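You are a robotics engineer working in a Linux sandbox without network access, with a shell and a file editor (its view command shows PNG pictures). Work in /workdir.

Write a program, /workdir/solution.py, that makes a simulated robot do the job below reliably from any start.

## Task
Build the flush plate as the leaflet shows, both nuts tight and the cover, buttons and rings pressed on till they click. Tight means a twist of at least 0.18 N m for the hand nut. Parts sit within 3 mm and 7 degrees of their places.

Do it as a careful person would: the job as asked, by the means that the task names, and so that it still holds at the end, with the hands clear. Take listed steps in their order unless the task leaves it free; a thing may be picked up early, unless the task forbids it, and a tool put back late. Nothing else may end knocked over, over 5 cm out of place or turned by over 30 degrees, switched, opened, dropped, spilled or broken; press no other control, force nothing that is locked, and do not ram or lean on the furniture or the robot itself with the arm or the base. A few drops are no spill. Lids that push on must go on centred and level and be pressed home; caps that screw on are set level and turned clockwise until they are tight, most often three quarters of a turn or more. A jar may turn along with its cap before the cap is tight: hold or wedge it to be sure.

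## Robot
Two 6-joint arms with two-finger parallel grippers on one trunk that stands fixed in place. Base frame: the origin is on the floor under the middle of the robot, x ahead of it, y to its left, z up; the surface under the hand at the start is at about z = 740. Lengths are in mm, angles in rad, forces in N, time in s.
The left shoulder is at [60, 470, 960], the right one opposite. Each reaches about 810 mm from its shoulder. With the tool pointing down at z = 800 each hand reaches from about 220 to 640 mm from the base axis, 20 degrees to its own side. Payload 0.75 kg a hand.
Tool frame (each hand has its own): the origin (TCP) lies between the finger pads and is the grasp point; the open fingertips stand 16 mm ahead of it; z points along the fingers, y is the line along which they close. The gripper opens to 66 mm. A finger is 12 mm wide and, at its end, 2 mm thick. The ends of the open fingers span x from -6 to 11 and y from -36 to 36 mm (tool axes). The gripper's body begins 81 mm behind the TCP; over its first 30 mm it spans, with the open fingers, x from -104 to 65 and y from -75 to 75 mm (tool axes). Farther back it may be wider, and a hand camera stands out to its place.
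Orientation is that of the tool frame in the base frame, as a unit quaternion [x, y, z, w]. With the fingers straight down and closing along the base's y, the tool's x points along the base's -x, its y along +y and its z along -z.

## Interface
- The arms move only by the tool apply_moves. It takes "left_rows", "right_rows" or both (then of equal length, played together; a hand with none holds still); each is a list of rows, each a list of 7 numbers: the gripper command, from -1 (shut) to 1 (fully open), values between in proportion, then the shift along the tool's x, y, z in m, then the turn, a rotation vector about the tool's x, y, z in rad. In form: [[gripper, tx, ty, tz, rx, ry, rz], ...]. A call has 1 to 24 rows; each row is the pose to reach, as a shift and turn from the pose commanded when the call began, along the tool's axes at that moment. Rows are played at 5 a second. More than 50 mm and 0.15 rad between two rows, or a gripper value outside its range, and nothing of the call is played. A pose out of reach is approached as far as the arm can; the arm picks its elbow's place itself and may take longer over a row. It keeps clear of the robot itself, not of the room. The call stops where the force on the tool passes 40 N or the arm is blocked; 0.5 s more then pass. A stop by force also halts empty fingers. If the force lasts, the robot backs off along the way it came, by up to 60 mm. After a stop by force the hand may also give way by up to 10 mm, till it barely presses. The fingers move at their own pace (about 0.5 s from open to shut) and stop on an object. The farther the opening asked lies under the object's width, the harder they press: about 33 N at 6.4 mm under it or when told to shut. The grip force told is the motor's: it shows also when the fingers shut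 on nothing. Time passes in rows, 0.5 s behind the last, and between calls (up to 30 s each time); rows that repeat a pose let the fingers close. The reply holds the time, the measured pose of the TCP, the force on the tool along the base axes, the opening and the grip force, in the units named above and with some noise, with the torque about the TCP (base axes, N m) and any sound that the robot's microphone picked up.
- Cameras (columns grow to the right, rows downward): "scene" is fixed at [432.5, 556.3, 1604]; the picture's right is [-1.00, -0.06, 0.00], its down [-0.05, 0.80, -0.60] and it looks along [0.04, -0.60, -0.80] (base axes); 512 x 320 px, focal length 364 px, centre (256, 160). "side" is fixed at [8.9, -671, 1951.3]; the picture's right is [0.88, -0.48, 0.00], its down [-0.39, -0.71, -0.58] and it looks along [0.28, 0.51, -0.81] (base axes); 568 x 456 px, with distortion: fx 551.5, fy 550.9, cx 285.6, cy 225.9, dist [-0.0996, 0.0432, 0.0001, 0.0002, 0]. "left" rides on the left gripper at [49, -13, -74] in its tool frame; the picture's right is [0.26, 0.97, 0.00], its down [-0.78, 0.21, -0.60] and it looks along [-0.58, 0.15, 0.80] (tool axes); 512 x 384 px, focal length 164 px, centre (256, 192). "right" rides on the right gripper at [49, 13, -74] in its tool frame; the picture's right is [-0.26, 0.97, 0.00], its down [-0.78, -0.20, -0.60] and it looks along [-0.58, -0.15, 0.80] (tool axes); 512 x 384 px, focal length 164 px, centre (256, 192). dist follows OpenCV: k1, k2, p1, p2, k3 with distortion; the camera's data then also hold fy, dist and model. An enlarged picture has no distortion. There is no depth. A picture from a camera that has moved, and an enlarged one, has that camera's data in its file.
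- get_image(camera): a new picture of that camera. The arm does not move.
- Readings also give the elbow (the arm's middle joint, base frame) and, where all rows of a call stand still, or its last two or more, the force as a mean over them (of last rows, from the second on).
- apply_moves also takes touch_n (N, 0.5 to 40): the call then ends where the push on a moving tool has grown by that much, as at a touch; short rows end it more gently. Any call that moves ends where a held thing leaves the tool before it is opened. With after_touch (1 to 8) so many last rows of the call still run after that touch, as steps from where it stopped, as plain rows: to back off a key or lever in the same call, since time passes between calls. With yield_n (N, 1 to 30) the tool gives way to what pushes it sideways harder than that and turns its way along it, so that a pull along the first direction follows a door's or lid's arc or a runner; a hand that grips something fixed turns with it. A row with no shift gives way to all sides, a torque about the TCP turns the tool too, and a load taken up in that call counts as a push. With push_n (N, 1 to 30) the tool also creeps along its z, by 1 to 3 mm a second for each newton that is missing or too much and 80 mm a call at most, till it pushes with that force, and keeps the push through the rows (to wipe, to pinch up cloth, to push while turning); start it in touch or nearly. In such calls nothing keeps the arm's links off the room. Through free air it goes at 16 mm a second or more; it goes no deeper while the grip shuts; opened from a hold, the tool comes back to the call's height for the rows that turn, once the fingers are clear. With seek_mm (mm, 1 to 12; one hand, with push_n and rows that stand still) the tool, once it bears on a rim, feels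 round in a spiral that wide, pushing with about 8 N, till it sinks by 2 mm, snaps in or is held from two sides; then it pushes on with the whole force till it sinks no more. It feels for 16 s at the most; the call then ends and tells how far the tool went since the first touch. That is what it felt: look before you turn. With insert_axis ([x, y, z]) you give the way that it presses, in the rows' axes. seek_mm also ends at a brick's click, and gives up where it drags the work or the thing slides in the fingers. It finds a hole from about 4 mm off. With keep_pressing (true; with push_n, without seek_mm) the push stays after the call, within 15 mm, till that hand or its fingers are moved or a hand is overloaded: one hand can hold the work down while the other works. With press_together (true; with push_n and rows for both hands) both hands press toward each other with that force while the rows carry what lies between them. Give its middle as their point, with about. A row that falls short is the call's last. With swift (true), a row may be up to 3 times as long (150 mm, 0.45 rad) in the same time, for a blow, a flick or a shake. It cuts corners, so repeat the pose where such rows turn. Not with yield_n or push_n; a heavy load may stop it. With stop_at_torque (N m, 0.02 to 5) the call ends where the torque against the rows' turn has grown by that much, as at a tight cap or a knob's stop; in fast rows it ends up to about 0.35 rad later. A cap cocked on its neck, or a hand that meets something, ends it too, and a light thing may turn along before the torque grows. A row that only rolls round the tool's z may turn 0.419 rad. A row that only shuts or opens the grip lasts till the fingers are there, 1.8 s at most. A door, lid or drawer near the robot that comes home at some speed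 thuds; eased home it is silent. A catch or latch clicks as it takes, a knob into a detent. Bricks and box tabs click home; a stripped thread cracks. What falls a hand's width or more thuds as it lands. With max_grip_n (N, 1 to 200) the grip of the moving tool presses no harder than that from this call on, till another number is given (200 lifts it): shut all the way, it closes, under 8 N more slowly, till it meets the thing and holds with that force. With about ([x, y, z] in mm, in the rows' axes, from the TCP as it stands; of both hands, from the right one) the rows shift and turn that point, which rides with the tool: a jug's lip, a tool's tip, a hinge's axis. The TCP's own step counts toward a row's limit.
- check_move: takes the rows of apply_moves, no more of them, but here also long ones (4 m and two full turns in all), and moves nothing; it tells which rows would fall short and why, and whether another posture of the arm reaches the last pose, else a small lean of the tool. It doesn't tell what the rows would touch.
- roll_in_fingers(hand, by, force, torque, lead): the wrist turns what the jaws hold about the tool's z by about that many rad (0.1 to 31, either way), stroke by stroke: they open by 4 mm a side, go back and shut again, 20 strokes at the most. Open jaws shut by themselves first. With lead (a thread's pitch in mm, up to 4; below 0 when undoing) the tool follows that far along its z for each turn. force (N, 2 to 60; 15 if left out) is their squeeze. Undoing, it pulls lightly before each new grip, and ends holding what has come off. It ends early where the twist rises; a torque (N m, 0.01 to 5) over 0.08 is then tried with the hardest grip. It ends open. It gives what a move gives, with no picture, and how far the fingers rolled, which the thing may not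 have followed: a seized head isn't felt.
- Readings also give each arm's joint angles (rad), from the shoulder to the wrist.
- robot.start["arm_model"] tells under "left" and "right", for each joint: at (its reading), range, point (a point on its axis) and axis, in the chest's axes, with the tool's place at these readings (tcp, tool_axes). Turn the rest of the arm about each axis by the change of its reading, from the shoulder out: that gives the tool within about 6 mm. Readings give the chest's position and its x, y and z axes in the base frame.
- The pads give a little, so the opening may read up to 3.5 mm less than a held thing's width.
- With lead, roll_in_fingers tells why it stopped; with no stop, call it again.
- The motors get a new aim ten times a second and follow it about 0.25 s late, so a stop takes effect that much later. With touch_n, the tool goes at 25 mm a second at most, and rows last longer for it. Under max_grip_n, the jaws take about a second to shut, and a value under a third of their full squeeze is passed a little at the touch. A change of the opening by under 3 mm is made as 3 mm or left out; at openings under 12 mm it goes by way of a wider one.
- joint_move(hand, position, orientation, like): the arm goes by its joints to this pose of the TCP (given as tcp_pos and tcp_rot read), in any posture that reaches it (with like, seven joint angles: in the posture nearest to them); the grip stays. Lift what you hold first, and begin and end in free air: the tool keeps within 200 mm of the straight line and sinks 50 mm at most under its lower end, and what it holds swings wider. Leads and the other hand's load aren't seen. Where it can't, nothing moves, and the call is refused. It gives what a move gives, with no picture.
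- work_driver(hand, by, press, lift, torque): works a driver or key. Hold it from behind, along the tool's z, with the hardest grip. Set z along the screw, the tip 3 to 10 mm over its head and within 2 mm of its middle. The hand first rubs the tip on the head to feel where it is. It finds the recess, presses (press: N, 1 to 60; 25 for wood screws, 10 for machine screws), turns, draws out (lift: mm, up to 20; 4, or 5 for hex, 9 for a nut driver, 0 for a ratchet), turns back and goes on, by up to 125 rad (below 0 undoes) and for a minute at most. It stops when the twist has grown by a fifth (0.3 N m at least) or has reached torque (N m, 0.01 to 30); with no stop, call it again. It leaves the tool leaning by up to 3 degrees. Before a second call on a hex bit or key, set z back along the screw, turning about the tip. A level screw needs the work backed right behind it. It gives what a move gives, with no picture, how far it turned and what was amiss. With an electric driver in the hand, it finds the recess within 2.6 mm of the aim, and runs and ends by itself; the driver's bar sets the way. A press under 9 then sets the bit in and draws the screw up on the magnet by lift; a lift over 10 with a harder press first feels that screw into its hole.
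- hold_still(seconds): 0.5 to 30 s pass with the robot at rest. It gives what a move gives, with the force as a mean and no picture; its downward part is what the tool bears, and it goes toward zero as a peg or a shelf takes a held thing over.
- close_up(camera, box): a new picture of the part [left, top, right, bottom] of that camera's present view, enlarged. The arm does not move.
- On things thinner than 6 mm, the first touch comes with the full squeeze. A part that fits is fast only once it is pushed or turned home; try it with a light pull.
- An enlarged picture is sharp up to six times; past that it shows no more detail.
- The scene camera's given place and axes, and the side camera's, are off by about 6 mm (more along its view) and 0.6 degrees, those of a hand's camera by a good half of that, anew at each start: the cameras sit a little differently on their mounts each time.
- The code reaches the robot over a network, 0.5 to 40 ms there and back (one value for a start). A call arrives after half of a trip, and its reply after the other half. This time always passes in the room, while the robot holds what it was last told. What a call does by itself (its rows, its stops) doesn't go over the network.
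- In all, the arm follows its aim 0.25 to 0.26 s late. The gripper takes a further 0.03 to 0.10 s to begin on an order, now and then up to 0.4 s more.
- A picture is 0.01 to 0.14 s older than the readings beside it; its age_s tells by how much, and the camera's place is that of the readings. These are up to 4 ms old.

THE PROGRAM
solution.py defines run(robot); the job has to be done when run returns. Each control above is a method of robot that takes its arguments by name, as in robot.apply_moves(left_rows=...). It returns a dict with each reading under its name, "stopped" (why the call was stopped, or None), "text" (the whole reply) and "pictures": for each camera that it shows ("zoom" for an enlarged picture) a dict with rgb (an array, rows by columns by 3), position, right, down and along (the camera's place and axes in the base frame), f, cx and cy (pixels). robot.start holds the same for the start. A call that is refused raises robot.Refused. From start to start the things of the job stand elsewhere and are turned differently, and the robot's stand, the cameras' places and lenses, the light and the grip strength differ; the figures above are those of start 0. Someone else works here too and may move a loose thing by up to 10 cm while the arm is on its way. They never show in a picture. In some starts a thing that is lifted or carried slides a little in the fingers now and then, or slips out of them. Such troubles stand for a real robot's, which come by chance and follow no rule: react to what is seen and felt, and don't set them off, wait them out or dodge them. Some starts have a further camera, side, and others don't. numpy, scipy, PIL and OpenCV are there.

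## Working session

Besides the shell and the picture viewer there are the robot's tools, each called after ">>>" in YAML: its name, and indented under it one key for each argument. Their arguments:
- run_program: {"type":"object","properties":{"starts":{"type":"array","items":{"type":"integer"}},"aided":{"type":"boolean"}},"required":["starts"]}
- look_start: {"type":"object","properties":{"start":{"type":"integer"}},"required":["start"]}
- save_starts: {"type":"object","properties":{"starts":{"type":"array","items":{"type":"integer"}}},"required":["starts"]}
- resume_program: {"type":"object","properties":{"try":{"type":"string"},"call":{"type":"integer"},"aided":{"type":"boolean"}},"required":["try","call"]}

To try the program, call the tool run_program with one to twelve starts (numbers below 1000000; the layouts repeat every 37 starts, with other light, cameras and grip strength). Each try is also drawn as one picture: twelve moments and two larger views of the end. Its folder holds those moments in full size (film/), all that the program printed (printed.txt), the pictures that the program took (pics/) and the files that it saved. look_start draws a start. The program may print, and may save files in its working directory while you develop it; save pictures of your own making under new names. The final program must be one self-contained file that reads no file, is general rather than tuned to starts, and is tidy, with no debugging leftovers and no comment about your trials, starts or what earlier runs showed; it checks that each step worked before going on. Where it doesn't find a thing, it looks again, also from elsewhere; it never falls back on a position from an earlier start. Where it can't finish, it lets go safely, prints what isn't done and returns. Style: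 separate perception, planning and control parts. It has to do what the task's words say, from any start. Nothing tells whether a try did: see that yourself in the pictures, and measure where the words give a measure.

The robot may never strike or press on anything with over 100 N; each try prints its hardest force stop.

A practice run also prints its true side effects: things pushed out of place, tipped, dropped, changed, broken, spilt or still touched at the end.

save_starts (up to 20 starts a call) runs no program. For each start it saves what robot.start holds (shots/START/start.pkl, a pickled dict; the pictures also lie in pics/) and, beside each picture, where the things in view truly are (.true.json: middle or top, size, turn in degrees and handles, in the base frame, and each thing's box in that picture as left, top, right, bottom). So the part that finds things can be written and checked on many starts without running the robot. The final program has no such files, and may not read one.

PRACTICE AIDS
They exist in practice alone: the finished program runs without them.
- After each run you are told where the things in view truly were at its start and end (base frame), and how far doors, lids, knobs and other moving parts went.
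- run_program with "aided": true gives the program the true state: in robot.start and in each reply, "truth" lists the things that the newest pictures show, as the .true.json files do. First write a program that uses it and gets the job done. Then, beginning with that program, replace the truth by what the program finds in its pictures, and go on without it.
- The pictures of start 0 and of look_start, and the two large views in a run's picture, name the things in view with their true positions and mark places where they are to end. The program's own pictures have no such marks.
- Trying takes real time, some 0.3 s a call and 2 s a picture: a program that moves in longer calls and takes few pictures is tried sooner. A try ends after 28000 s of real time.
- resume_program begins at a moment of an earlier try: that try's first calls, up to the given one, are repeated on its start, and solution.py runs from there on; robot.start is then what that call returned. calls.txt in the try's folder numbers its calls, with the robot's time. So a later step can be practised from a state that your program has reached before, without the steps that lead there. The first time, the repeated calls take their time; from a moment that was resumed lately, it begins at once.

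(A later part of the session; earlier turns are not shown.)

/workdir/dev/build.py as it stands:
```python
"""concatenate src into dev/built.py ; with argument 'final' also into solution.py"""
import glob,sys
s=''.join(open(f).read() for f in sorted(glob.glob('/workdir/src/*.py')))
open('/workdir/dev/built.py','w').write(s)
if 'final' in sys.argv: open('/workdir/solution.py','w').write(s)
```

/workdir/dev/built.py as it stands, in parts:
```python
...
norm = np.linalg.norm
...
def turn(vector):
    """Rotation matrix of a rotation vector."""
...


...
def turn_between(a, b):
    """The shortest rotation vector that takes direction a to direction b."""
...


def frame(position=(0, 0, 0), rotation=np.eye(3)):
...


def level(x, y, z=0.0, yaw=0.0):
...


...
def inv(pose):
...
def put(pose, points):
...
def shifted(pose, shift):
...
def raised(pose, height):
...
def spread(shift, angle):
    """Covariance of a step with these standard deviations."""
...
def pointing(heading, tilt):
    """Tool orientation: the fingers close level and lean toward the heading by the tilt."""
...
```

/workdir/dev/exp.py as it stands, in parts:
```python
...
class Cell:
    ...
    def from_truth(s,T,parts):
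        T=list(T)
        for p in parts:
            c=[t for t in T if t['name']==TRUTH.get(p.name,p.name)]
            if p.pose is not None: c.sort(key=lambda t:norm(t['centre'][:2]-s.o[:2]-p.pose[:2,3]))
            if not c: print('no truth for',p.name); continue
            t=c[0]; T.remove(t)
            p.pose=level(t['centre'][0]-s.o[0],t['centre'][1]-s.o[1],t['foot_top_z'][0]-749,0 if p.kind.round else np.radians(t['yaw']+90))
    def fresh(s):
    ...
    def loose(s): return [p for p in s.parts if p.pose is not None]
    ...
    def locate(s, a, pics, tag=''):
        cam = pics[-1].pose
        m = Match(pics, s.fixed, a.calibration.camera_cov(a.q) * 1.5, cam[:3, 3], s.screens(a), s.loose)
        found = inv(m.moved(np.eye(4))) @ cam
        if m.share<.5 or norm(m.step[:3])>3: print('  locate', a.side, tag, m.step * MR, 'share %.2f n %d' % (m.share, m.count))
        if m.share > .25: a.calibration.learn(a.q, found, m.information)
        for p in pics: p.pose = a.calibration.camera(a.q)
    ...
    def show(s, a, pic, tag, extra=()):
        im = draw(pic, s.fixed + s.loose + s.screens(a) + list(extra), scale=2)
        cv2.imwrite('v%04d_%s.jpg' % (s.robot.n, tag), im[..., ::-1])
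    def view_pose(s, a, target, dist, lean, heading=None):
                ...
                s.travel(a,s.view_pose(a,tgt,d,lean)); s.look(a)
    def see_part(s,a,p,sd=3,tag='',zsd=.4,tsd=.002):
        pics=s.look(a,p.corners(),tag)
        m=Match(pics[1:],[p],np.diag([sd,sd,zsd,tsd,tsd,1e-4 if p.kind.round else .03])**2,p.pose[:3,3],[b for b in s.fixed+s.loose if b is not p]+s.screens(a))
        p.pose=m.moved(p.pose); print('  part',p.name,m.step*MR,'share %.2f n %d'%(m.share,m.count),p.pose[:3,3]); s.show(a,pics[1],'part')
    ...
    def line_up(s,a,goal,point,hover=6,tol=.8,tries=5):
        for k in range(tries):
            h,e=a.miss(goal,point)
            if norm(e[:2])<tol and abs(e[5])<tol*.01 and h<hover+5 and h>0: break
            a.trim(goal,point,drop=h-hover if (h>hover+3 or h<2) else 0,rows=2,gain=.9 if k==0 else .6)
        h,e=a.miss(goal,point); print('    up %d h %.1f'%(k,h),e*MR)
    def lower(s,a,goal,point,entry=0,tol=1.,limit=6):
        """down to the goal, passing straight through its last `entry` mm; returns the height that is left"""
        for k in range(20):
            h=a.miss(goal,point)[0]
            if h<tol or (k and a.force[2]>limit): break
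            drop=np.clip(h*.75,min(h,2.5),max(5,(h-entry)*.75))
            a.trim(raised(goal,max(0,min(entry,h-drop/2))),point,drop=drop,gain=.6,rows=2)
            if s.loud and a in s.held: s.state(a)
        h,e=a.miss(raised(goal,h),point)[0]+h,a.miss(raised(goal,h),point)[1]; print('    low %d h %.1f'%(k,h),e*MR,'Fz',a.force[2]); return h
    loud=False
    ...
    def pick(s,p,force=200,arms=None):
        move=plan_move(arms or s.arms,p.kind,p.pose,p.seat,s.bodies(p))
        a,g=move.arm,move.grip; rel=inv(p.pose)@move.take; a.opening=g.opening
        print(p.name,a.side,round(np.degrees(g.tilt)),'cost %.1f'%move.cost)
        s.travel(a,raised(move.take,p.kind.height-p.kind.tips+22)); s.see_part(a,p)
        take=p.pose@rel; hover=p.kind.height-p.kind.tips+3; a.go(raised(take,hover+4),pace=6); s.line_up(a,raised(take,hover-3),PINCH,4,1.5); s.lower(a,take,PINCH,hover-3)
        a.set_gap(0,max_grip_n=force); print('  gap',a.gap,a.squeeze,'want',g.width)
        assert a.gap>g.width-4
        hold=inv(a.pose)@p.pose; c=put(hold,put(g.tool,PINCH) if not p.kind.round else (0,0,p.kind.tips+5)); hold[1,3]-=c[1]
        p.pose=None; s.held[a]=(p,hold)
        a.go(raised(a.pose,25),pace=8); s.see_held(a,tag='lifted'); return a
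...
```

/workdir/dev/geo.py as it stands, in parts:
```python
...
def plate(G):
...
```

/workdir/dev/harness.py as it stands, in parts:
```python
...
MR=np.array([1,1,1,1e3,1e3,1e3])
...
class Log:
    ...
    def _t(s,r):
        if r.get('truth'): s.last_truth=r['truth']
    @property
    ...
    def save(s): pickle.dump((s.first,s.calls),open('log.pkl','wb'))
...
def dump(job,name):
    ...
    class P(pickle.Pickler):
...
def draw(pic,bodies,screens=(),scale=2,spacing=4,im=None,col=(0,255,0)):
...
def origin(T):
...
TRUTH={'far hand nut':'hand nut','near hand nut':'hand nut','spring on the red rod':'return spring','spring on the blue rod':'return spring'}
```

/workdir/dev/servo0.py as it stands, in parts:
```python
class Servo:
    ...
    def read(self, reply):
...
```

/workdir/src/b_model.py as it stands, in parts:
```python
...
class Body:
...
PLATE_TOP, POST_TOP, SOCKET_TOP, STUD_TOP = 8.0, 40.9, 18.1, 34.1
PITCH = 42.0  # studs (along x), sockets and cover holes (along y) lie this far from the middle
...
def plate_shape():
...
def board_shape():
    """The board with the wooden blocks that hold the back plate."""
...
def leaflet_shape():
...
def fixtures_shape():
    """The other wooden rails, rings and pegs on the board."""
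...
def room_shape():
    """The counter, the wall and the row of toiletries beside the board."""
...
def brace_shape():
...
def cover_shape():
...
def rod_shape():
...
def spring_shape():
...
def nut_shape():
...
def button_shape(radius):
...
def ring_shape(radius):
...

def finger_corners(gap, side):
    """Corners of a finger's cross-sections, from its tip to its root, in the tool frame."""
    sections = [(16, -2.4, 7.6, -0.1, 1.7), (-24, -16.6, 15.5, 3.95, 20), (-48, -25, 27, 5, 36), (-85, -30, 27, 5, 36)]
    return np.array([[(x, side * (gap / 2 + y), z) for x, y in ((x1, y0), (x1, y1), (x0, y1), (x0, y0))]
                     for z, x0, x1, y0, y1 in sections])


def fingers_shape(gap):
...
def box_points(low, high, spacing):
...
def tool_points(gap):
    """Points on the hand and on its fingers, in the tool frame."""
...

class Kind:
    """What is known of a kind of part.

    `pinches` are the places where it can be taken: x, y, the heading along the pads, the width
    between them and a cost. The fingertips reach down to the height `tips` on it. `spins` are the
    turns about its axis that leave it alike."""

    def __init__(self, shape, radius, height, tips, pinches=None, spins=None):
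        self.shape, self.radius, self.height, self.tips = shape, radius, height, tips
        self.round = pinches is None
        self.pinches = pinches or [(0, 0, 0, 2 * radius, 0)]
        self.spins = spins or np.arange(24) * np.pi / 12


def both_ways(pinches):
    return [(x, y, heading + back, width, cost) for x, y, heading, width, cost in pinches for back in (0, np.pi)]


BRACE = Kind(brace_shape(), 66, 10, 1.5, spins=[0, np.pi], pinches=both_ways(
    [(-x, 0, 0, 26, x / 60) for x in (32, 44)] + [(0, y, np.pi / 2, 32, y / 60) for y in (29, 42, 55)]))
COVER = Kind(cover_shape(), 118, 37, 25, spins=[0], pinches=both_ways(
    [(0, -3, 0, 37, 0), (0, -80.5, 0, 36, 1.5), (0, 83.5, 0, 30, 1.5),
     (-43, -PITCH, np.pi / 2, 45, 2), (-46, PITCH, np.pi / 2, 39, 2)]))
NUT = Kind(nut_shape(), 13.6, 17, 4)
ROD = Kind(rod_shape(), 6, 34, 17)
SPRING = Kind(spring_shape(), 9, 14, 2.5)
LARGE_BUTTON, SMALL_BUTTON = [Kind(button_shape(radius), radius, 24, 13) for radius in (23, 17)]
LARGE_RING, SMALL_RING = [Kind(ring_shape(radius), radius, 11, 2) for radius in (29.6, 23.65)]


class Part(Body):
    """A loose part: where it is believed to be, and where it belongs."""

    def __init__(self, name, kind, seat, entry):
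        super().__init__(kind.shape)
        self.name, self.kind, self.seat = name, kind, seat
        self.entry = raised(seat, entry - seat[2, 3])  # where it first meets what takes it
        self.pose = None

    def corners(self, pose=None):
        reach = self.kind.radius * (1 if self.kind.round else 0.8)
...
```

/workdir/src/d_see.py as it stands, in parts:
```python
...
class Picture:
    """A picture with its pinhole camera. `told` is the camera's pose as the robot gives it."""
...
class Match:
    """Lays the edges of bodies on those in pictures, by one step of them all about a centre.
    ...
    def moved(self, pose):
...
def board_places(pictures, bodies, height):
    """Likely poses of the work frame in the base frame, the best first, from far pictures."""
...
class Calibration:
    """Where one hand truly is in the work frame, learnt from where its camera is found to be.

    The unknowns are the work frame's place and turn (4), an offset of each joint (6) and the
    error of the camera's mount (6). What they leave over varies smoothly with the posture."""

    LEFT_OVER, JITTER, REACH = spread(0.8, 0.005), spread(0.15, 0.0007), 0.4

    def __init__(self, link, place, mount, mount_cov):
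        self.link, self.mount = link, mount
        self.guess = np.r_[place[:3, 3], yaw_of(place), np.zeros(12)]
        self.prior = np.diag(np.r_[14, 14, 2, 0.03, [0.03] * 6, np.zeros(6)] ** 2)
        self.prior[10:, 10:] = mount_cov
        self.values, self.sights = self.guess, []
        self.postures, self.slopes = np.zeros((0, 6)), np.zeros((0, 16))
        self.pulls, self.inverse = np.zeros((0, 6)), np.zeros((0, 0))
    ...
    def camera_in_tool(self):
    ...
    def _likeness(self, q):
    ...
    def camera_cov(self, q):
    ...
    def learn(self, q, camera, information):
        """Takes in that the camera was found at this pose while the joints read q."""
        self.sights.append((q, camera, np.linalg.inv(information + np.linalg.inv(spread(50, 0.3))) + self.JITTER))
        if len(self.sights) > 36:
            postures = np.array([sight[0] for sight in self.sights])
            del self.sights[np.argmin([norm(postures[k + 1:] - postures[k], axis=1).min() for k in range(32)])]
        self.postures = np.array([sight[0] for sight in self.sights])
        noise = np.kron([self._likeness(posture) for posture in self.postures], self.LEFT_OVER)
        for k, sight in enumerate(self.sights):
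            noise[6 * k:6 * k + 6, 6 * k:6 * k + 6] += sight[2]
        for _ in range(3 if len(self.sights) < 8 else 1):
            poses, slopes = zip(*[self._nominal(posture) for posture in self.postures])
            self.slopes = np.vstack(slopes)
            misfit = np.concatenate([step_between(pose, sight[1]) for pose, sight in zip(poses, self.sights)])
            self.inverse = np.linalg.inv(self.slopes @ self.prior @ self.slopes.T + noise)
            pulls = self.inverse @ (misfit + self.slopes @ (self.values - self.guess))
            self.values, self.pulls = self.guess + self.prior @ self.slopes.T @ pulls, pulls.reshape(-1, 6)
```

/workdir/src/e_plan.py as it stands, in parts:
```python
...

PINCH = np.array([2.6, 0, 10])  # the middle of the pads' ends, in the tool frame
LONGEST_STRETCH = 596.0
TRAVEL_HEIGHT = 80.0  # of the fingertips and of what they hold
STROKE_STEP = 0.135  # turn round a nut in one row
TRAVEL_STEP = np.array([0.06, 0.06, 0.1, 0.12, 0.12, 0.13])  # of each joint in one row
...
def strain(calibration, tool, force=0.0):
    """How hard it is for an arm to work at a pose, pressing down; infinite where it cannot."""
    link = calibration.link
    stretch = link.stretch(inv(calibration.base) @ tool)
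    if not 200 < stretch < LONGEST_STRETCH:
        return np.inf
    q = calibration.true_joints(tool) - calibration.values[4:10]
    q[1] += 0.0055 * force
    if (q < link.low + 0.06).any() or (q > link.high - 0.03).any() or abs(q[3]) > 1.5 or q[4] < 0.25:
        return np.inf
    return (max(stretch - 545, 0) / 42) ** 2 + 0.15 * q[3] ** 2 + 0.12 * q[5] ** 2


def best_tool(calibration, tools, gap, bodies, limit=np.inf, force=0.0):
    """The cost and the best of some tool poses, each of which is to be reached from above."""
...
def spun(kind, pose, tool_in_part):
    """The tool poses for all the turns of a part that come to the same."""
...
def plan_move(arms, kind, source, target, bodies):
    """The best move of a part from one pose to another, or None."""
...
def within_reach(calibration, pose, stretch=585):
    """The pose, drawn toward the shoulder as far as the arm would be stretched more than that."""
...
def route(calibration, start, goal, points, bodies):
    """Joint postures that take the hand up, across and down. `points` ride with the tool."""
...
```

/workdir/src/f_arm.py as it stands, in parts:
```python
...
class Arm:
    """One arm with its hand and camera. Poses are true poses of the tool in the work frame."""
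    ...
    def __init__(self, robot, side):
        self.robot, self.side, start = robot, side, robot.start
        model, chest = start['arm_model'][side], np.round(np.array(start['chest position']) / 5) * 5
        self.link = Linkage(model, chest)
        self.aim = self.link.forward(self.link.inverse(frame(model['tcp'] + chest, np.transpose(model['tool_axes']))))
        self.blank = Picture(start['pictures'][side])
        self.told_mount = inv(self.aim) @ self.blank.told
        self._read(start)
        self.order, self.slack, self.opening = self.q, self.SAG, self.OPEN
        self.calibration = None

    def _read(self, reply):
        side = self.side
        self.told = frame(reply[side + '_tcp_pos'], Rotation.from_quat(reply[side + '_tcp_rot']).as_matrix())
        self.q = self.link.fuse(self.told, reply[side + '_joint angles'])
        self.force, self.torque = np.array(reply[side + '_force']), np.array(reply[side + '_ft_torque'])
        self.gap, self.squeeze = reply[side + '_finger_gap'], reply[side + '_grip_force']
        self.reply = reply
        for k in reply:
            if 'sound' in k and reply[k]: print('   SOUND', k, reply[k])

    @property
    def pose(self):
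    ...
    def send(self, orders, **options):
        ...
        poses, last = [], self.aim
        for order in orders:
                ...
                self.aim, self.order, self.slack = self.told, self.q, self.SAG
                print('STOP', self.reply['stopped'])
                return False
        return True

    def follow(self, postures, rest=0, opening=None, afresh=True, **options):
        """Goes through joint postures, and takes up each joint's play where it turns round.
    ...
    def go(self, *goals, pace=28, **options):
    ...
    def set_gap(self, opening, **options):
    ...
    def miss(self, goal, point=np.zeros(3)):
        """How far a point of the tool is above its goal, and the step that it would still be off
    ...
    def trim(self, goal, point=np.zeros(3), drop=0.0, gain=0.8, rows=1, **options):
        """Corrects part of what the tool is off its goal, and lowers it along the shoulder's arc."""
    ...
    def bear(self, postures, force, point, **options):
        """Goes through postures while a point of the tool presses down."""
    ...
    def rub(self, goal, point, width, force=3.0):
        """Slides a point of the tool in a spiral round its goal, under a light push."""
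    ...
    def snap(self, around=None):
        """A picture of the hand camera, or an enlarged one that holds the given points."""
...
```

View /tmp/a.jpg

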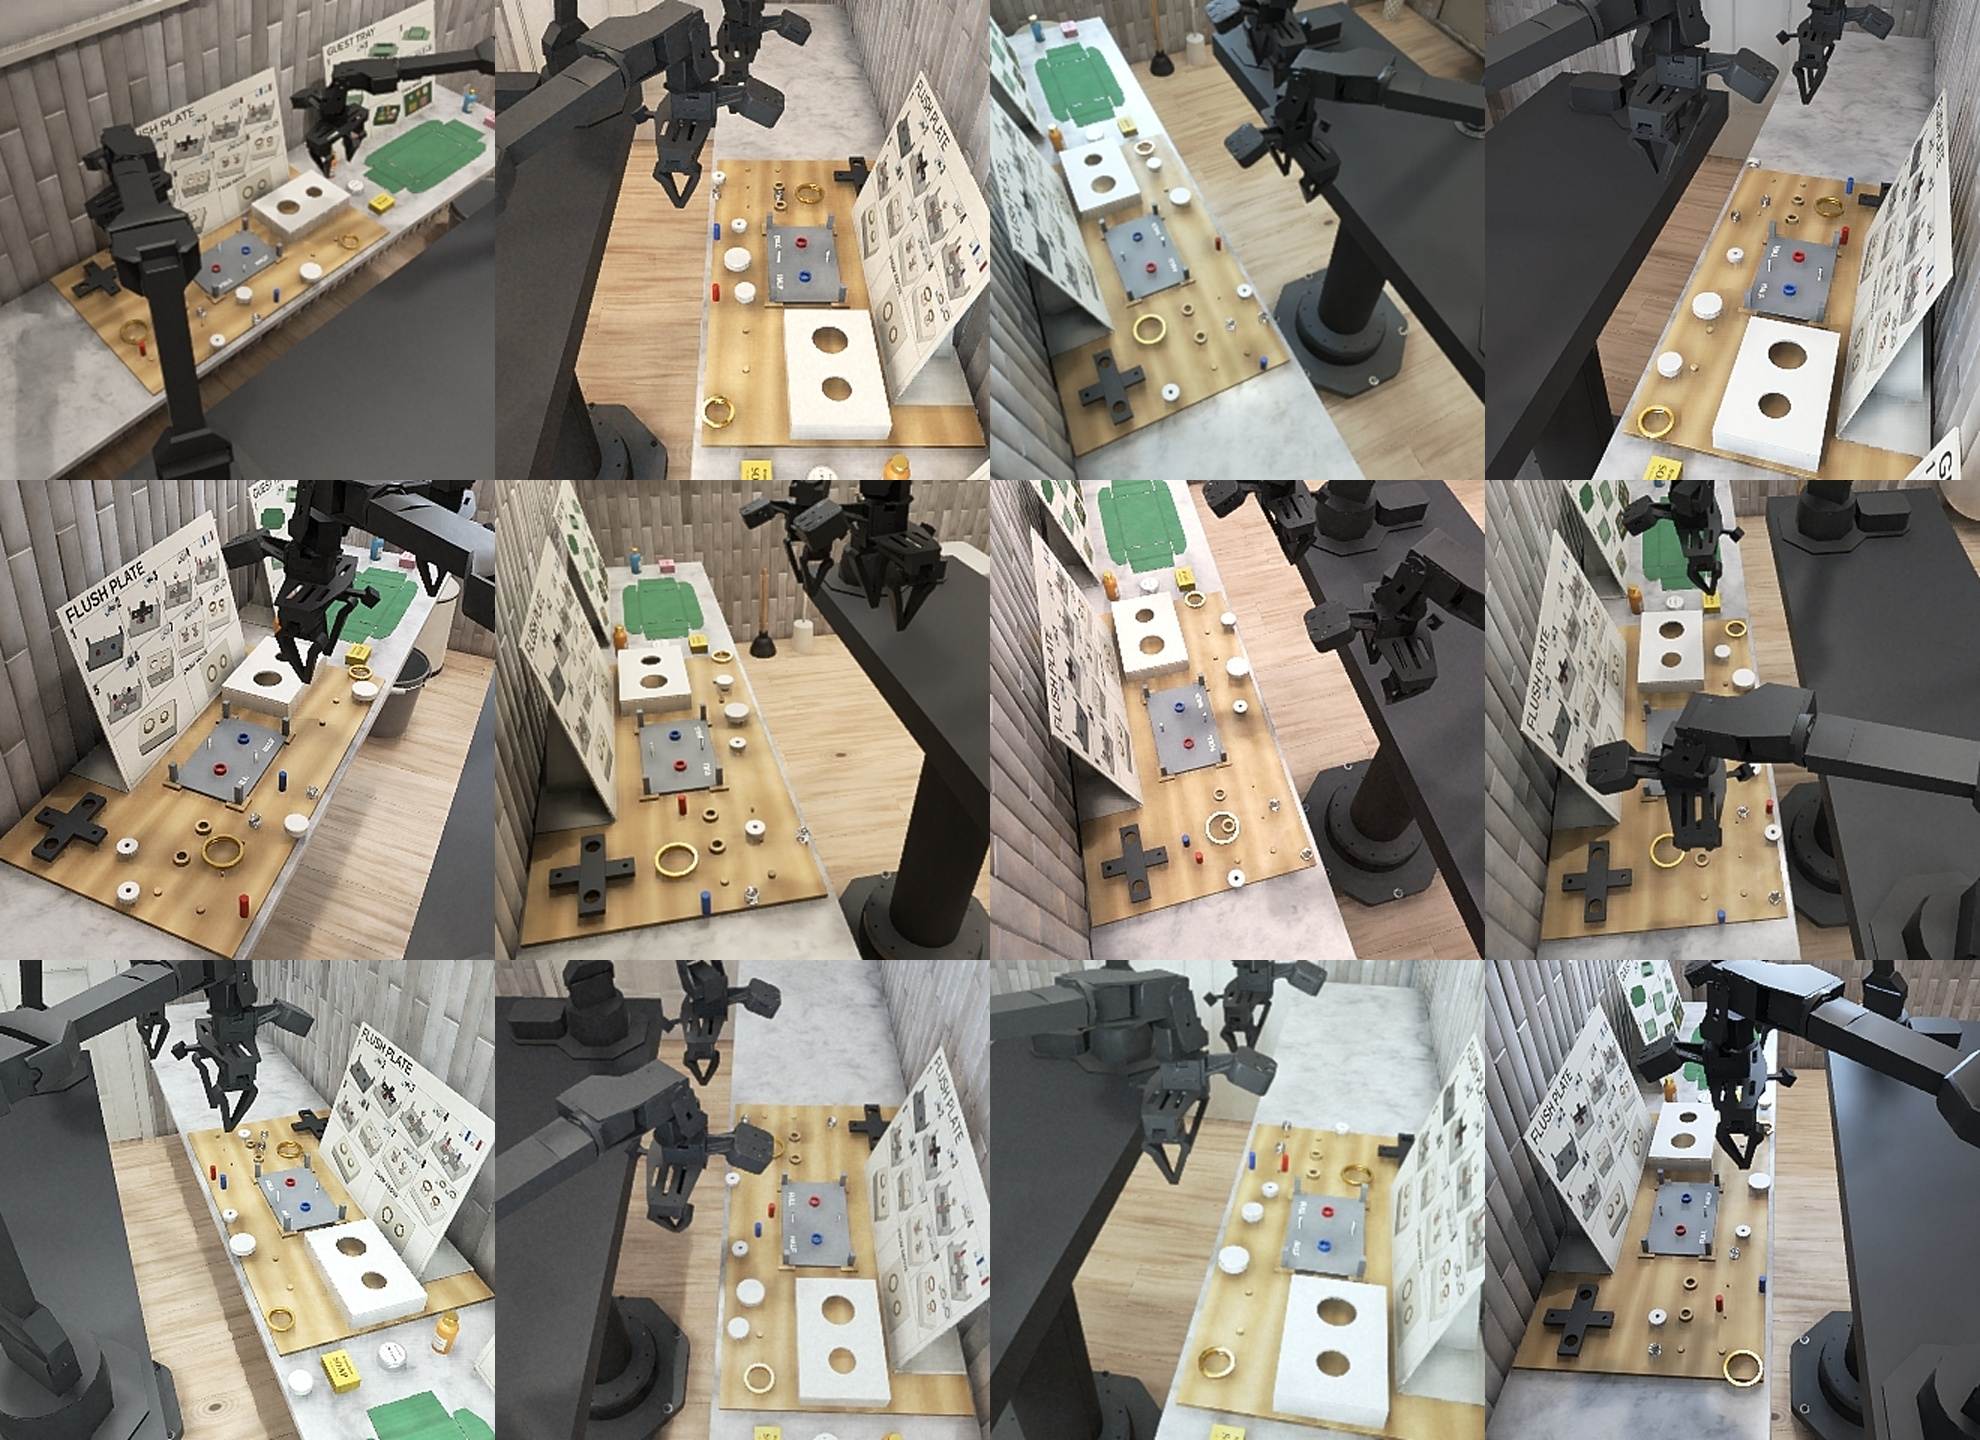

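```bash
cd /workdir; python - <<'E'
s=open('src/d_see.py').read()
s=s.replace('''    error of the camera's mount (6). What they leave over varies smoothly with the posture."""

    LEFT_OVER, JITTER, REACH = spread(0.8, 0.005), spread(0.15, 0.0007), 0.4
''','''    error of the camera's mount (6). What they leave over varies smoothly with the posture, and
    drifts from sight to sight, since the plate and the board lie loose."""

    LEFT_OVER, JITTER, REACH = spread(0.8, 0.005), spread(0.1, 0.0007), 0.4
    DRIFT = spread((0.25, 0.25, 0.12), (0.0003, 0.0003, 0.0008))
''')
s=s.replace('''        noise = np.kron([self._likeness(posture) for posture in self.postures], self.LEFT_OVER)
''','''        ages = np.arange(len(self.sights))[::-1]
        noise = np.kron([self._likeness(posture) for posture in self.postures], self.LEFT_OVER)
        noise += np.kron(np.minimum.outer(ages, ages), self.DRIFT)
''')
open('src/d_see.py','w').write(s)

s=open('src/b_model.py').read()
a=s.index("class Kind:")
s=s[:a]+'''class Kind:
    """What is known of a kind of part.

    `pinches` are the places where it can be taken: x, y, the heading along the pads, the width
    between them and a cost. The fingertips reach down to the height `tips` on it, and press with
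    `squeeze`. `spins` are the turns about its axis that leave it alike."""

    def __init__(self, shape, radius, height, tips, pinches=None, spins=None, squeeze=200):
        self.shape, self.radius, self.height, self.tips, self.squeeze = shape, radius, height, tips, squeeze
        self.round = pinches is None
        self.pinches = pinches or [(0, 0, 0, 2 * radius, 0)]
        self.spins = spins or np.arange(24) * np.pi / 12


def both_ways(pinches):
    return [(x, y, heading + back, width, cost) for x, y, heading, width, cost in pinches for back in (0, np.pi)]


BRACE = Kind(brace_shape(), 66, 10, 1.5, spins=[0, np.pi], pinches=both_ways(
    [(-x, 0, 0, 26, x / 60) for x in (32, 44)] + [(0, y, np.pi / 2, 32, y / 60) for y in (29, 42, 55)]))
COVER = Kind(cover_shape(), 118, 37, 25, spins=[0], pinches=both_ways(
    [(0, -3, 0, 37, 0), (0, -80.5, 0, 36, 1.5), (0, 83.5, 0, 30, 1.5),
     (-43, -PITCH, np.pi / 2, 45, 2), (-46, PITCH, np.pi / 2, 39, 2)]))
NUT = Kind(nut_shape(), 13.6, 17, 5)
RED_ROD, BLUE_ROD = [Kind(rod_shape(), 6, 34, 17) for _ in range(2)]
SPRING = Kind(spring_shape(), 9, 14, 2.5, squeeze=12)
LARGE_BUTTON, SMALL_BUTTON = [Kind(button_shape(radius), radius, 24, 14) for radius in (23, 17)]
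LARGE_RING, SMALL_RING = [Kind(ring_shape(radius), radius, 11, 3) for radius in (29.6, 23.65)]


class Part(Body):
    """A part: where it is believed to be, and where it belongs.

    On its way down it first meets what takes it at the height `entry`, and comes to rest at the
    height `rest` until it is screwed or pressed home."""

    def __init__(self, name, kind, place, entry, rest, home):
        super().__init__(kind.shape)
        self.name, self.kind, self.seat, self.entry, self.rest = name, kind, level(*place, home), entry, rest
        self.pose, self.seated = None, False

    def corners(self, pose=None):
        reach = self.kind.radius * (1 if self.kind.round else 0.8)
        return put(self.pose if pose is None else pose,
                   [(x, y, z) for x in (-reach, reach) for y in (-reach, reach) for z in (0, self.kind.height)])


def parts_list():
    """The parts in the leaflet's order."""
    middle, red, blue = (0, 0), (0, PITCH), (0, -PITCH)
    return [Part('cross brace', BRACE, middle, STUD_TOP, 8, 8),
            Part('far hand nut', NUT, (PITCH, 0), STUD_TOP, 24, 18),
            Part('near hand nut', NUT, (-PITCH, 0), STUD_TOP, 24, 18),
            Part('red push rod', RED_ROD, red, SOCKET_TOP, 8, 8),
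            Part('blue push rod', BLUE_ROD, blue, SOCKET_TOP, 8, 8),
            Part('spring on the red rod', SPRING, red, 42, 18, 18),
            Part('spring on the blue rod', SPRING, blue, 42, 18, 18),
            Part('cover plate', COVER, middle, POST_TOP, 12, 8),
            Part('large flush button', LARGE_BUTTON, red, 42, 35, 32),
            Part('small flush button', SMALL_BUTTON, blue, 42, 35, 32),
            Part('large trim ring', LARGE_RING, red, 56, 44, 40),
            Part('small trim ring', SMALL_RING, blue, 56, 44, 40)]
'''
open('src/b_model.py','w').write(s)

s=open('src/f_arm.py').read()
s=s.replace('''        self.calibration = None
''','''        self.calibration, self.load, self.hold, self.parked = None, None, None, False
''')
s=s.replace('''        for k in reply:
            if 'sound' in k and reply[k]: print('   SOUND', k, reply[k])
''','')
s=s.replace("                print('STOP', self.reply['stopped'])\n","")
open('src/f_arm.py','w').write(s)
s=open('src/e_plan.py').read()
s=s.replace("q[1] += 0.0055 * force","q[1] += 0.0025 * force")
open('src/e_plan.py','w').write(s)
E
cat > src/d_tell.py <<'E'


class Scene:
    """What is believed about the work place, and how the hands' pictures keep it up to date."""

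    def __init__(self):
        self.plate, self.board, self.leaflet = Body(plate_shape()), Body(board_shape()), Body(leaflet_shape())
        self.furniture = [Body(fixtures_shape()), Body(room_shape())]
        self.parts = parts_list()

    @property
    def fixed(self):
        return [self.plate, self.board, self.leaflet]

    @property
    def lying(self):
        """The parts that are known to lie somewhere, built in or loose."""
        return [part for part in self.parts if part.pose is not None]

    def things(self, but=None):
        return self.fixed + [part for part in self.lying if part is not but]

    def obstacles(self, but=None):
        return self.things(but) + self.furniture

    @staticmethod
    def hand(arm):
        """The fingers of a hand and what they hold."""
        bodies = [Body(fingers_shape(arm.gap), arm.pose)]
        return bodies + [Body(arm.load.shape, arm.pose @ arm.hold)] if arm.load else bodies

    def locate(self, arm, pictures, close=False):
        """Finds the camera in the work frame; from close by, by the assembly alone."""
        marks = [self.plate] + [part for part in self.lying if part.seated and part.kind is not SPRING]
        marks += [] if close else [self.board, self.leaflet]
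        camera = pictures[-1].pose
        match = Match(pictures, marks, arm.calibration.camera_cov(arm.q) * 1.5 + spread(0.5, 0.001), camera[:3, 3],
                      self.hand(arm), [body for body in self.things() if body not in marks])
        if match.share > 0.25:
            arm.calibration.learn(arm.q, inv(match.moved(np.eye(4))) @ camera, match.information)
        for picture in pictures:
            picture.pose = arm.calibration.camera(arm.q)
        return match

    def match_part(self, arm, pictures, part, pose, shift, tilt=0.002, spin=0.03):
        """Matches a part that lies near a pose, give or take these shifts and turns."""
        cov = spread(shift, (tilt, tilt, 0 if part.kind.round else spin))
        return Match(pictures, [Body(part.shape, pose)], cov, pose[:3, 3], self.things(part) + self.hand(arm))

    def match_load(self, arm, pictures, slide):
        """Matches what a hand holds. It can slide along the pads and pivot between them."""
        fingers, load = self.hand(arm)
        axes = np.kron(np.eye(2), fingers.pose[:3, :3])
        cov = axes @ spread((slide, 0.4, slide), (0.012, 0.03 * slide, 0.012)) @ axes.T
        return Match(pictures, [load], cov, put(fingers.pose, PINCH), self.things() + [fingers])
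E
cat > src/h_job.py <<'E'


class Trouble(Exception):
    """A step did not work."""


class Builder:
    """The skills that build the flush plate."""

    def __init__(self, robot):
        self.robot, self.scene = robot, Scene()
        self.arms = [Arm(robot, side) for side in ('left', 'right')]

    # ----- Moving about and looking -----

    def travel(self, arm, goal):
        for other in self.arms:
            if other is not arm and not other.parked:
                other.parked = True
                self.move(other, parking_pose(other))
        arm.parked = False
        self.move(arm, goal)

    def move(self, arm, goal):
        points = tool_points(max(arm.gap, arm.opening))
        if arm.load:
            points = np.vstack([points, arm.load.corners(arm.hold)])
        if not arm.follow(route(arm.calibration, arm.pose, goal, points, self.scene.obstacles()), rest=1):
            raise Trouble('the %s arm was stopped on its way' % arm.side)

    def look(self, arm, *details, close=False):
        """Takes a picture and enlargements round sets of points, and places the camera by them."""
        pictures = [arm.snap()] + [arm.snap(points) for points in details]
        self.scene.locate(arm, pictures, close)
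        return pictures[1:]

    def get_bearings(self):
        start, scene = self.robot.start['pictures'], self.scene
        place = board_places([(Picture(start['scene']), 2.0)], scene.fixed, 749)[0][0]
        for arm in self.arms:
            picture = Picture(start[arm.side])
            picture.pose = arm.told_mount
            match = Match([picture], [Body(fingers_shape(arm.gap))], spread(3, 0.007), arm.told_mount[:3, 3])
            arm.calibration = Calibration(arm.link, place, inv(match.moved(np.eye(4))) @ arm.told_mount,
                                          match.cov_after + spread(0.1, 0.001))
            picture.pose = arm.calibration.camera(arm.q)
            scene.locate(arm, [picture])
        self.arms[1].parked = True
        for arm, side in zip(self.arms, (1, -1)):
            for x, y, distance, lean in ((-60, 60, 300, -0.2), (-40, 230, 300, -0.35), (0, 30, 200, 0.3)):
                self.travel(arm, view_pose(arm, (x, y * side, 0), distance, lean))
                self.look(arm)

    def see_part(self, arm, part, shift=(3, 3, 0.7), tilt=0.002):
        match = self.scene.match_part(arm, self.look(arm, part.corners()), part, part.pose, shift, tilt)
        part.pose = match.moved(part.pose)
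        return match

    def see_load(self, arm, slide, target=None):
        """Measures how the load lies in the fingers, and where the assembly is below it."""
        details = [arm.load.corners(arm.pose @ arm.hold)]
        if target is not None:
            details.append(box_points(target[:3, 3] - (60, 60, 0), target[:3, 3] + (60, 60, 5), 200))
        match = self.scene.match_load(arm, self.look(arm, *details, close=target is not None)[:1], slide)
        arm.hold = inv(arm.pose) @ match.moved(arm.pose @ arm.hold)
        return match

    # ----- Fine moves -----

    def line_up(self, arm, goal, point, hover, tolerance=0.8):
        """Brings a point of the tool over its goal."""
        for k in range(5):
            height, error = arm.miss(goal, point)
            if norm(error[:2]) < tolerance and abs(error[5]) < tolerance * 0.01 and 0 < height < hover + 5:
                break
            drop = 0 if 2 < height < hover + 3 else height - hover
            arm.trim(goal, point, drop, gain=0.6 if k else 0.9, rows=2)

    def lower(self, arm, goal, point, straight=0.0, limit=6.0):
        """Goes down to a goal, the last part of the way straight, unless the tool bears on
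        something before. Gives the height that is left."""
        for k in range(20):
            height = arm.miss(goal, point)[0]
            if height < 1 or (k and arm.force[2] > limit):
                break
            drop = np.clip(0.75 * height, min(height, 2.5), max(5, 0.75 * (height - straight)))
            arm.trim(raised(goal, np.clip(height - drop / 2, 0, straight)), point, drop, gain=0.6, rows=2)
        return arm.miss(goal, point)[0]

    def sink(self, arm, goal, point, depth):
        """Lowers the load by a depth to its goal, and feels round for the way in where it catches."""
        height = self.lower(arm, goal, point, depth, limit=5)
        for width in (1.5, 2.2, 3.0):
            if height < 1.5:
                break
            arm.rub(raised(goal, height), point, width)
            if arm.miss(goal, point)[0] < height - 1:
                height = self.lower(arm, goal, point, depth)
        return height

    # ----- Taking and setting down -----

    def take(self, part, move):
        arm, grip, kind = move.arm, move.grip, part.kind
        tool_in_part, clear = inv(part.pose) @ move.take, kind.height - kind.tips
        arm.opening = grip.opening
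        self.travel(arm, raised(move.take, clear + 22))
        self.see_part(arm, part)
        tool = part.pose @ tool_in_part
        arm.go(raised(tool, clear + 7), pace=6)
        self.line_up(arm, raised(tool, clear), PINCH, 4, 1.5)
        self.lower(arm, tool, PINCH, clear)
        arm.set_gap(0, max_grip_n=kind.squeeze)
        if arm.gap < grip.width - 5:
            raise Trouble('the fingers missed the ' + part.name)
        hold = inv(arm.pose) @ part.pose
        arm.load, arm.hold, part.pose = part, shifted(hold, -Y * put(hold @ tool_in_part, PINCH)[1]), None
        arm.go(raised(arm.pose, 25), pace=8)
        self.see_load(arm, 1.5)

    def carry(self, arm, target):
        """Brings the load over a target. Gives the target, turned as suits the arm."""
        tools = spun(arm.load.kind, target, inv(arm.hold))
        tool = best_tool(arm.calibration, tools, arm.gap + 8, self.scene.obstacles())[1]
        if tool is None:
            raise Trouble('the place of the %s is out of reach' % arm.load.name)
        return tool @ arm.hold

    @staticmethod
    def tool_for(arm, target, height):
        """The tool's pose that has the load upright at a height over a target."""
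        rotation = target[:3, :3]
        if arm.load.kind.round:
            now = arm.pose @ arm.hold
            rotation = turn(turn_between(now[:3, 2], Z)) @ now[:3, :3]
        return frame((*target[:2, 3], height), rotation) @ inv(arm.hold)

    def insert(self, arm):
        """Puts the load on what takes it."""
        part = arm.load
        target = self.carry(arm, part.seat)
        over = level(0, 0, part.entry - target[2, 3]) @ target @ inv(arm.hold)
        self.travel(arm, raised(over, 29))
        arm.go(raised(over, 14), pace=6)
        depth = part.entry - part.rest
        for attempt in range(4):
            self.line_up(arm, self.tool_for(arm, target, part.entry), arm.hold[:3, 3], 8, 2)
            self.see_load(arm, 0.7, raised(part.seat, part.entry - part.seat[2, 3]))
            goal, point = self.tool_for(arm, target, part.entry), arm.hold[:3, 3]
            self.line_up(arm, goal, point, 5)
            if self.sink(arm, raised(goal, -depth), point, depth) < depth - 4:
                return
            arm.go(raised(goal, 6), pace=5)
        raise Trouble('the %s does not go in' % part.name)

    def release(self, arm):
        part = arm.load
        arm.bear([arm.q] * 2, 0, PINCH)
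        arm.load, part.pose = None, arm.pose @ arm.hold
        arm.set_gap(arm.gap + 10)
        arm.go(raised(arm.pose, 40), pace=8)
E
cat >> src/e_plan.py <<'E'


def view_pose(arm, target, distance, lean, aside=0.0):
    """The tool's pose, leaning away from the shoulder, from which the camera looks at a point."""
    target, calibration = np.array(target, float), arm.calibration
    heading = np.arctan2(*(target - put(calibration.base, arm.link.shoulder))[1::-1])
    rotation = pointing(heading + aside, lean)
    camera = rotation @ calibration.camera_in_tool[:3]
    return within_reach(calibration, frame(target - camera[:, 2] * distance - camera[:, 3], rotation))


def parking_pose(arm):
    side = np.sign(arm.link.shoulder[1])
    return arm.calibration.base @ frame(arm.link.shoulder + (220, -90 * side, 40), pointing(-0.4 * side, 0.1))
E
python - <<'E'
s=open('/workdir/src/e_plan.py').read()
s=s.replace("PINCH = np.array([2.6, 0, 10])  # the middle of the pads' ends, in the tool frame\n","")
open('/workdir/src/e_plan.py','w').write(s)
s=open('/workdir/src/b_model.py').read()
s=s.replace("def finger_corners(gap, side):","PINCH = np.array([2.6, 0, 10])  # the middle of the pads' ends, in the tool frame\n\n\ndef finger_corners(gap, side):")
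open('/workdir/src/b_model.py','w').write(s)
E
cat > dev/job.py <<'E'
"""dev wrappers: prints, pictures, truth"""
from harness import *
import functools
B=Builder
def say(s,*a): print('[%d]'%s.robot.n,*a)
def from_truth(s,T,parts):
    T=list(T)
    for p in parts:
        c=[t for t in T if t['name']==TRUTH.get(p.name,p.name)]
        if p.pose is not None: c.sort(key=lambda t:norm(t['centre'][:2]-s.o[:2]-p.pose[:2,3]))
        if not c: print('no truth for',p.name); continue
        t=c[0]; T.remove(t)
        p.pose=level(t['centre'][0]-s.o[0],t['centre'][1]-s.o[1],t['foot_top_z'][0]-749,0 if p.kind.round else np.radians(t['yaw']+90))
def tell(s,p,at=None):
    if not hasattr(s.robot,'last_truth') or not hasattr(s,'o'): return
    c=[t for t in s.robot.last_truth if t['name']==TRUTH.get(p.name,p.name)]; at=p.seat[:3,3] if at is None else at
    if c:
        t=min(c,key=lambda t:norm(t['centre']-s.o-at)); print('     truth',p.name,t['centre']-s.o,t['yaw'],t['tilt'],np.array(t['foot_top_z'])-749)
def show(s,a,pic,tag,extra=()):
    im=draw(pic,s.scene.things()+s.scene.hand(a)+list(extra),scale=2,spacing=6)
    cv2.imwrite('v%04d_%s.jpg'%(s.robot.n,tag),im[...,::-1])
def state(s,a,tag=''):
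    if a.load: P=a.pose@a.hold; say(s,'   ',tag,P[:3,3]-np.r_[a.load.seat[:2,3],0],'axis',P[:2,2]*1e3,'F',a.force)
    else: say(s,'   ',tag,put(a.pose,PINCH),'F',a.force)
def wrapm(cls,name):
    def deco(f):
        orig=getattr(cls,name)
        setattr(cls,name,lambda s,*a,**k:f(orig,s,*a,**k))
    return deco
NOW={}
@wrapm(Arm,'_read')
def _(o,s,r):
    o(s,r)
    if r.get('stopped'): print('   STOP',r['stopped'])
    for l in r.get('text','').split('\n'):
        if any(w in l.lower() for w in ('sound','click','thud','heard','crack')): print('   SOUND',l,[k for k in r if 'sound' in k or 'hear' in k])
@wrapm(Scene,'locate')
def _(o,s,a,pics,close=False):
    m=o(s,a,pics,close); NOW['pics']=pics
    if m.share<.5 or norm(m.step[:3])>3 or close: print('      locate',a.side,m.step*MR,'share %.2f n %d'%(m.share,m.count))
    return m
@wrapm(B,'see_part')
def _(o,s,a,p,*r,**k):
    m=o(s,a,p,*r,**k); say(s,'  part',p.name,m.step*MR,'share %.2f n %d'%(m.share,m.count),p.pose[:3,3]); show(s,a,NOW['pics'][1],'part'); return m
@wrapm(B,'see_load')
def _(o,s,a,*r,**k):
    m=o(s,a,*r,**k); A=np.kron(np.eye(2),a.pose[:3,:3]); P=a.pose@a.hold
    say(s,'  held',A.T@m.step*MR,'share %.2f n %d'%(m.share,m.count),'at',P[:3,3],'axis',P[:2,2]*1e3); show(s,a,NOW['pics'][1],'held'); return m
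@wrapm(B,'line_up')
def _(o,s,a,g,pt,*r,**k):
    n=s.robot.n; o(s,a,g,pt,*r,**k); h,e=a.miss(g,pt); say(s,'    up %d h %.1f'%(s.robot.n-n,h),e*MR)
@wrapm(B,'lower')
def _(o,s,a,g,pt,*r,**k):
    n=s.robot.n; h=o(s,a,g,pt,*r,**k); say(s,'    low %d h %.1f'%(s.robot.n-n,h),a.miss(raised(g,h),pt)[1]*MR,'Fz',a.force[2]); return h
@wrapm(Arm,'rub')
def _(o,s,g,pt,w,*r,**k):
    x=o(s,g,pt,w,*r,**k); print('        rub',w,'h %.1f'%s.miss(g,pt)[0],'Fz',s.force[2]); return x
@wrapm(B,'take')
def _(o,s,p,m):
    say(s,'TAKE',p.name,m.arm.side,'tilt',round(np.degrees(m.grip.tilt)),'w',m.grip.width,'cost %.1f'%m.cost); o(s,p,m); say(s,'  gap',m.arm.gap,m.arm.squeeze)
def fresh(s):
    for p,q in zip(s.scene.parts,parts_list()): p.seat,p.entry,p.rest=q.seat,q.entry,q.rest
def begin(robot):
    s=B(Log(robot)); s.o=origin(robot.start['truth']); from_truth(s,robot.start['truth'],s.scene.parts); s.get_bearings(); return s
def byname(s): return {p.name:p for p in s.scene.parts}
E
cat > solution.py <<'E'
import sys; sys.path.insert(0,'/workdir/dev')
from job import *
def run(robot):
    s=begin(robot); dump(s,'begun')
    try: main(s)
    finally: s.robot.save()
def main(s):
    for p in s.scene.parts[:8]:
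        if p.kind is NUT: continue
        m=plan_move(s.arms,p.kind,p.pose,p.seat,s.scene.obstacles(p)); a=m.arm
        s.take(p,m); s.insert(a); state(s,a,'in'); dump(s,p.name+' in')
        s.release(a); s.see_part(a,p,(2,2,3),.05); tell(s,p)
        if p.kind is not COVER: p.pose=frame(p.seat[:3,3],p.seat[:3,:3]); p.seated=True
        dump(s,p.name+' off')
E
python dev/build.py; python -c "
import sys; sys.path.insert(0,'dev'); import job"
```

```text
(no output)
```

>>> run_program:
  starts: [6]
  aided: true

```text
start 6: the program ran to its end; ended at 272 s after 219 calls; force stops 0; side effects: none; picture: runs/026_start6/film.png
truly, at the start (base frame, mm): cross brace middle [607.0, 255.0, 764.0], turned -90.0 degrees; red push rod middle [313.0, 49.0, 766.0], turned 58.0 degrees; return spring middle [385.0, 78.0, 756.0], turned -31.0 degrees; blue push rod middle [352.0, 35.0, 766.0], turned -9.0 degrees; return spring middle [366.0, 282.0, 756.0], turned -24.0 degrees; hand nut middle [517.0, 270.0, 757.0], turned -91.0 degrees; large flush button middle [344.0, -87.0, 761.0], turned -8.0 degrees; hand nut middle [476.0, 256.0, 757.0], turned 4.0 degrees; small flush button middle [320.0, -193.0, 761.0], turned -84.0 degrees; cover plate middle [496.0, -219.0, 767.0], turned -90.0 degrees; large trim ring middle [332.0, 143.0, 754.0], turned 99.0 degrees; small trim ring middle [326.0, -306.0, 754.0], turned 118.0 degrees; back plate middle [472.0, 15.0, 769.0], turned -90.0 degrees; flush plate board middle [502.0, 5.0, 749.0], turned -90.0 degrees; flush plate leaflet middle [634.0, -55.0, 897.0], turned -90.0 degrees; guest soap middle [385.0, -380.0, 751.0], turned -90.0 degrees
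truly, at the end (base frame, mm): cross brace middle [471.0, 14.0, 762.0], turned -89.0 degrees; red push rod middle [471.0, 56.0, 774.0], turned 74.0 degrees; return spring middle [471.0, 56.0, 774.0], turned -56.0 degrees; blue push rod middle [471.0, -28.0, 774.0], turned -29.0 degrees; return spring middle [472.0, -28.0, 774.0], turned 27.0 degrees; hand nut middle [517.0, 270.0, 757.0], turned -91.0 degrees; large flush button middle [344.0, -87.0, 761.0], turned -8.0 degrees; hand nut middle [476.0, 256.0, 757.0], turned 4.0 degrees; small flush button middle [320.0, -193.0, 761.0], turned -84.0 degrees; cover plate middle [471.0, 14.0, 778.0], turned -90.0 degrees; large trim ring middle [332.0, 143.0, 754.0], turned 99.0 degrees; small trim ring middle [326.0, -306.0, 754.0], turned 118.0 degrees; back plate middle [471.0, 14.0, 769.0], turned -90.0 degrees; flush plate board middle [502.0, 5.0, 749.0], turned -90.0 degrees; flush plate leaflet middle [633.0, -55.0, 897.0], turned -90.0 degrees; lip balm tin middle [468.0, -380.0, 750.0], turned -90.0 degrees
truly, parts that move: green guest tray left front ear turns from 90 (shut) to 0 (open) degrees: -0 at the start, -0 to -0 on the way, -0 at the end; green guest tray left inner wall turns from 90 (shut) to 0 (open) degrees: -0 at the start, -0 to -0 on the way, -0 at the end
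5.7  5.8]
[149]   part spring on the red rod [  1.41  -1.55   3.23 -23.32 -76.29  -0.  ] share 0.79 n 148 [ 0.39 42.23 18.32]
     truth spring on the red rod [-1. 41. 25.] -56.0 0 [18. 32.]
[149] TAKE spring on the blue rod left tilt 25 w 18 cost 1.2
      locate left [-2.04 -0.8   3.13 -4.8   1.28 -0.42] share 0.71 n 190
[152]   part spring on the blue rod [ 3.57  0.59 -1.1   0.09  0.01  0.  ] share 0.74 n 209 [-102.43  267.59   -1.1 ]
[154]     up 1 h 2.7 [ 0.55 -0.26  0.    0.7  -8.48 -1.78]
[157]     low 3 h -0.0 [  1.09  -0.79   0.    -6.99 -18.23  -1.28] Fz 3.3
[161]   held [ 1.05  0.03  1.14  5.19 -3.78 -2.41] share 0.80 n 177 at [-102.6   264.15   27.31] axis [-1.61 17.23]
[161]   gap 17.3 9.3
[164]     up 1 h 10.0 [  0.08  -0.84   0.   -11.29  -5.8    1.08]
      locate left [-0.39 -1.06  0.7   9.23 -3.2   1.75] share 0.70 n 1629
[167]   held [  0.7   -0.16  -1.41   3.1  -27.36  -1.32] share 0.81 n 177 at [  1.09 -43.14  52.98] axis [-19.37  30.39]
[169]     up 2 h 7.1 [ 0.37 -0.65  0.    1.79  6.03  1.4 ]
[172]     low 3 h 21.5 [-2.18 -1.33  0.    4.54  5.03 -1.13] Fz 5.5
        rub 1.5 h -8.3 Fz 1.5
[177]     low 4 h 0.5 [ -0.03  -1.33   0.   -15.11  -7.32   0.25] Fz 4.9
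[177]     in [ 0.03  1.33 18.52] axis [  7.31 -15.11] F [-0.9  3.5  4.9]
[182]   part spring on the blue rod [  0.83  -2.03  -0.54 -63.04 -66.08  -0.  ] share 0.80 n 158 [  0.82 -42.56  18.1 ]
     truth spring on the blue rod [  0. -43.  25.] 27.0 0 [18. 32.]
[182] TAKE cover plate right tilt 25 w 37 cost 1.6
[187]   part cover plate [ 0.2  -0.08 -0.11  1.66  3.16  1.43] share 0.93 n 392 [  24.2  -234.08   -0.11]
[189]     up 1 h 3.5 [-0.01 -0.2   0.    3.17 -5.29  2.04]
[192]     low 3 h -0.9 [  1.     2.69   0.    16.4  -15.35   2.17] Fz 4.0
[196]   held [ 0.39  0.18  0.03 12.75 -5.65 28.24] share 0.81 n 259 at [  21.75 -235.4    23.39] axis [ 8.48 -5.1 ]
[196]   gap 35.4 32.7
[199]     up 1 h 2.2 [  0.17  -0.08   0.     9.37 -11.14   0.93]
      locate right [ 0.66 -0.72  0.19 -0.36  4.11 -0.32] share 0.87 n 229
[202]   held [ 0.    0.04  0.    0.21  0.68 -0.88] share 0.82 n 261 at [-0.36  1.29 43.45] axis [8.76 5.6 ]
[207]     up 5 h 5.4 [-0.3   0.89  0.   10.57 -1.23 -0.55]
[214]     low 7 h 0.2 [  0.99   1.12   0.    14.03 -14.04   3.2 ] Fz 2.1
[214]     in [-0.99 -1.12 12.19] axis [14.06 14.01] F [0.2 0.8 2.1]
[219]   part cover plate [  0.75   0.77  -0.44  18.53 -15.95   8.85] share 0.90 n 396 [-0.33 -0.24 10.84]
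     truth cover plate [-1. -1. 29.] -90.0 0 [10. 47.]
```

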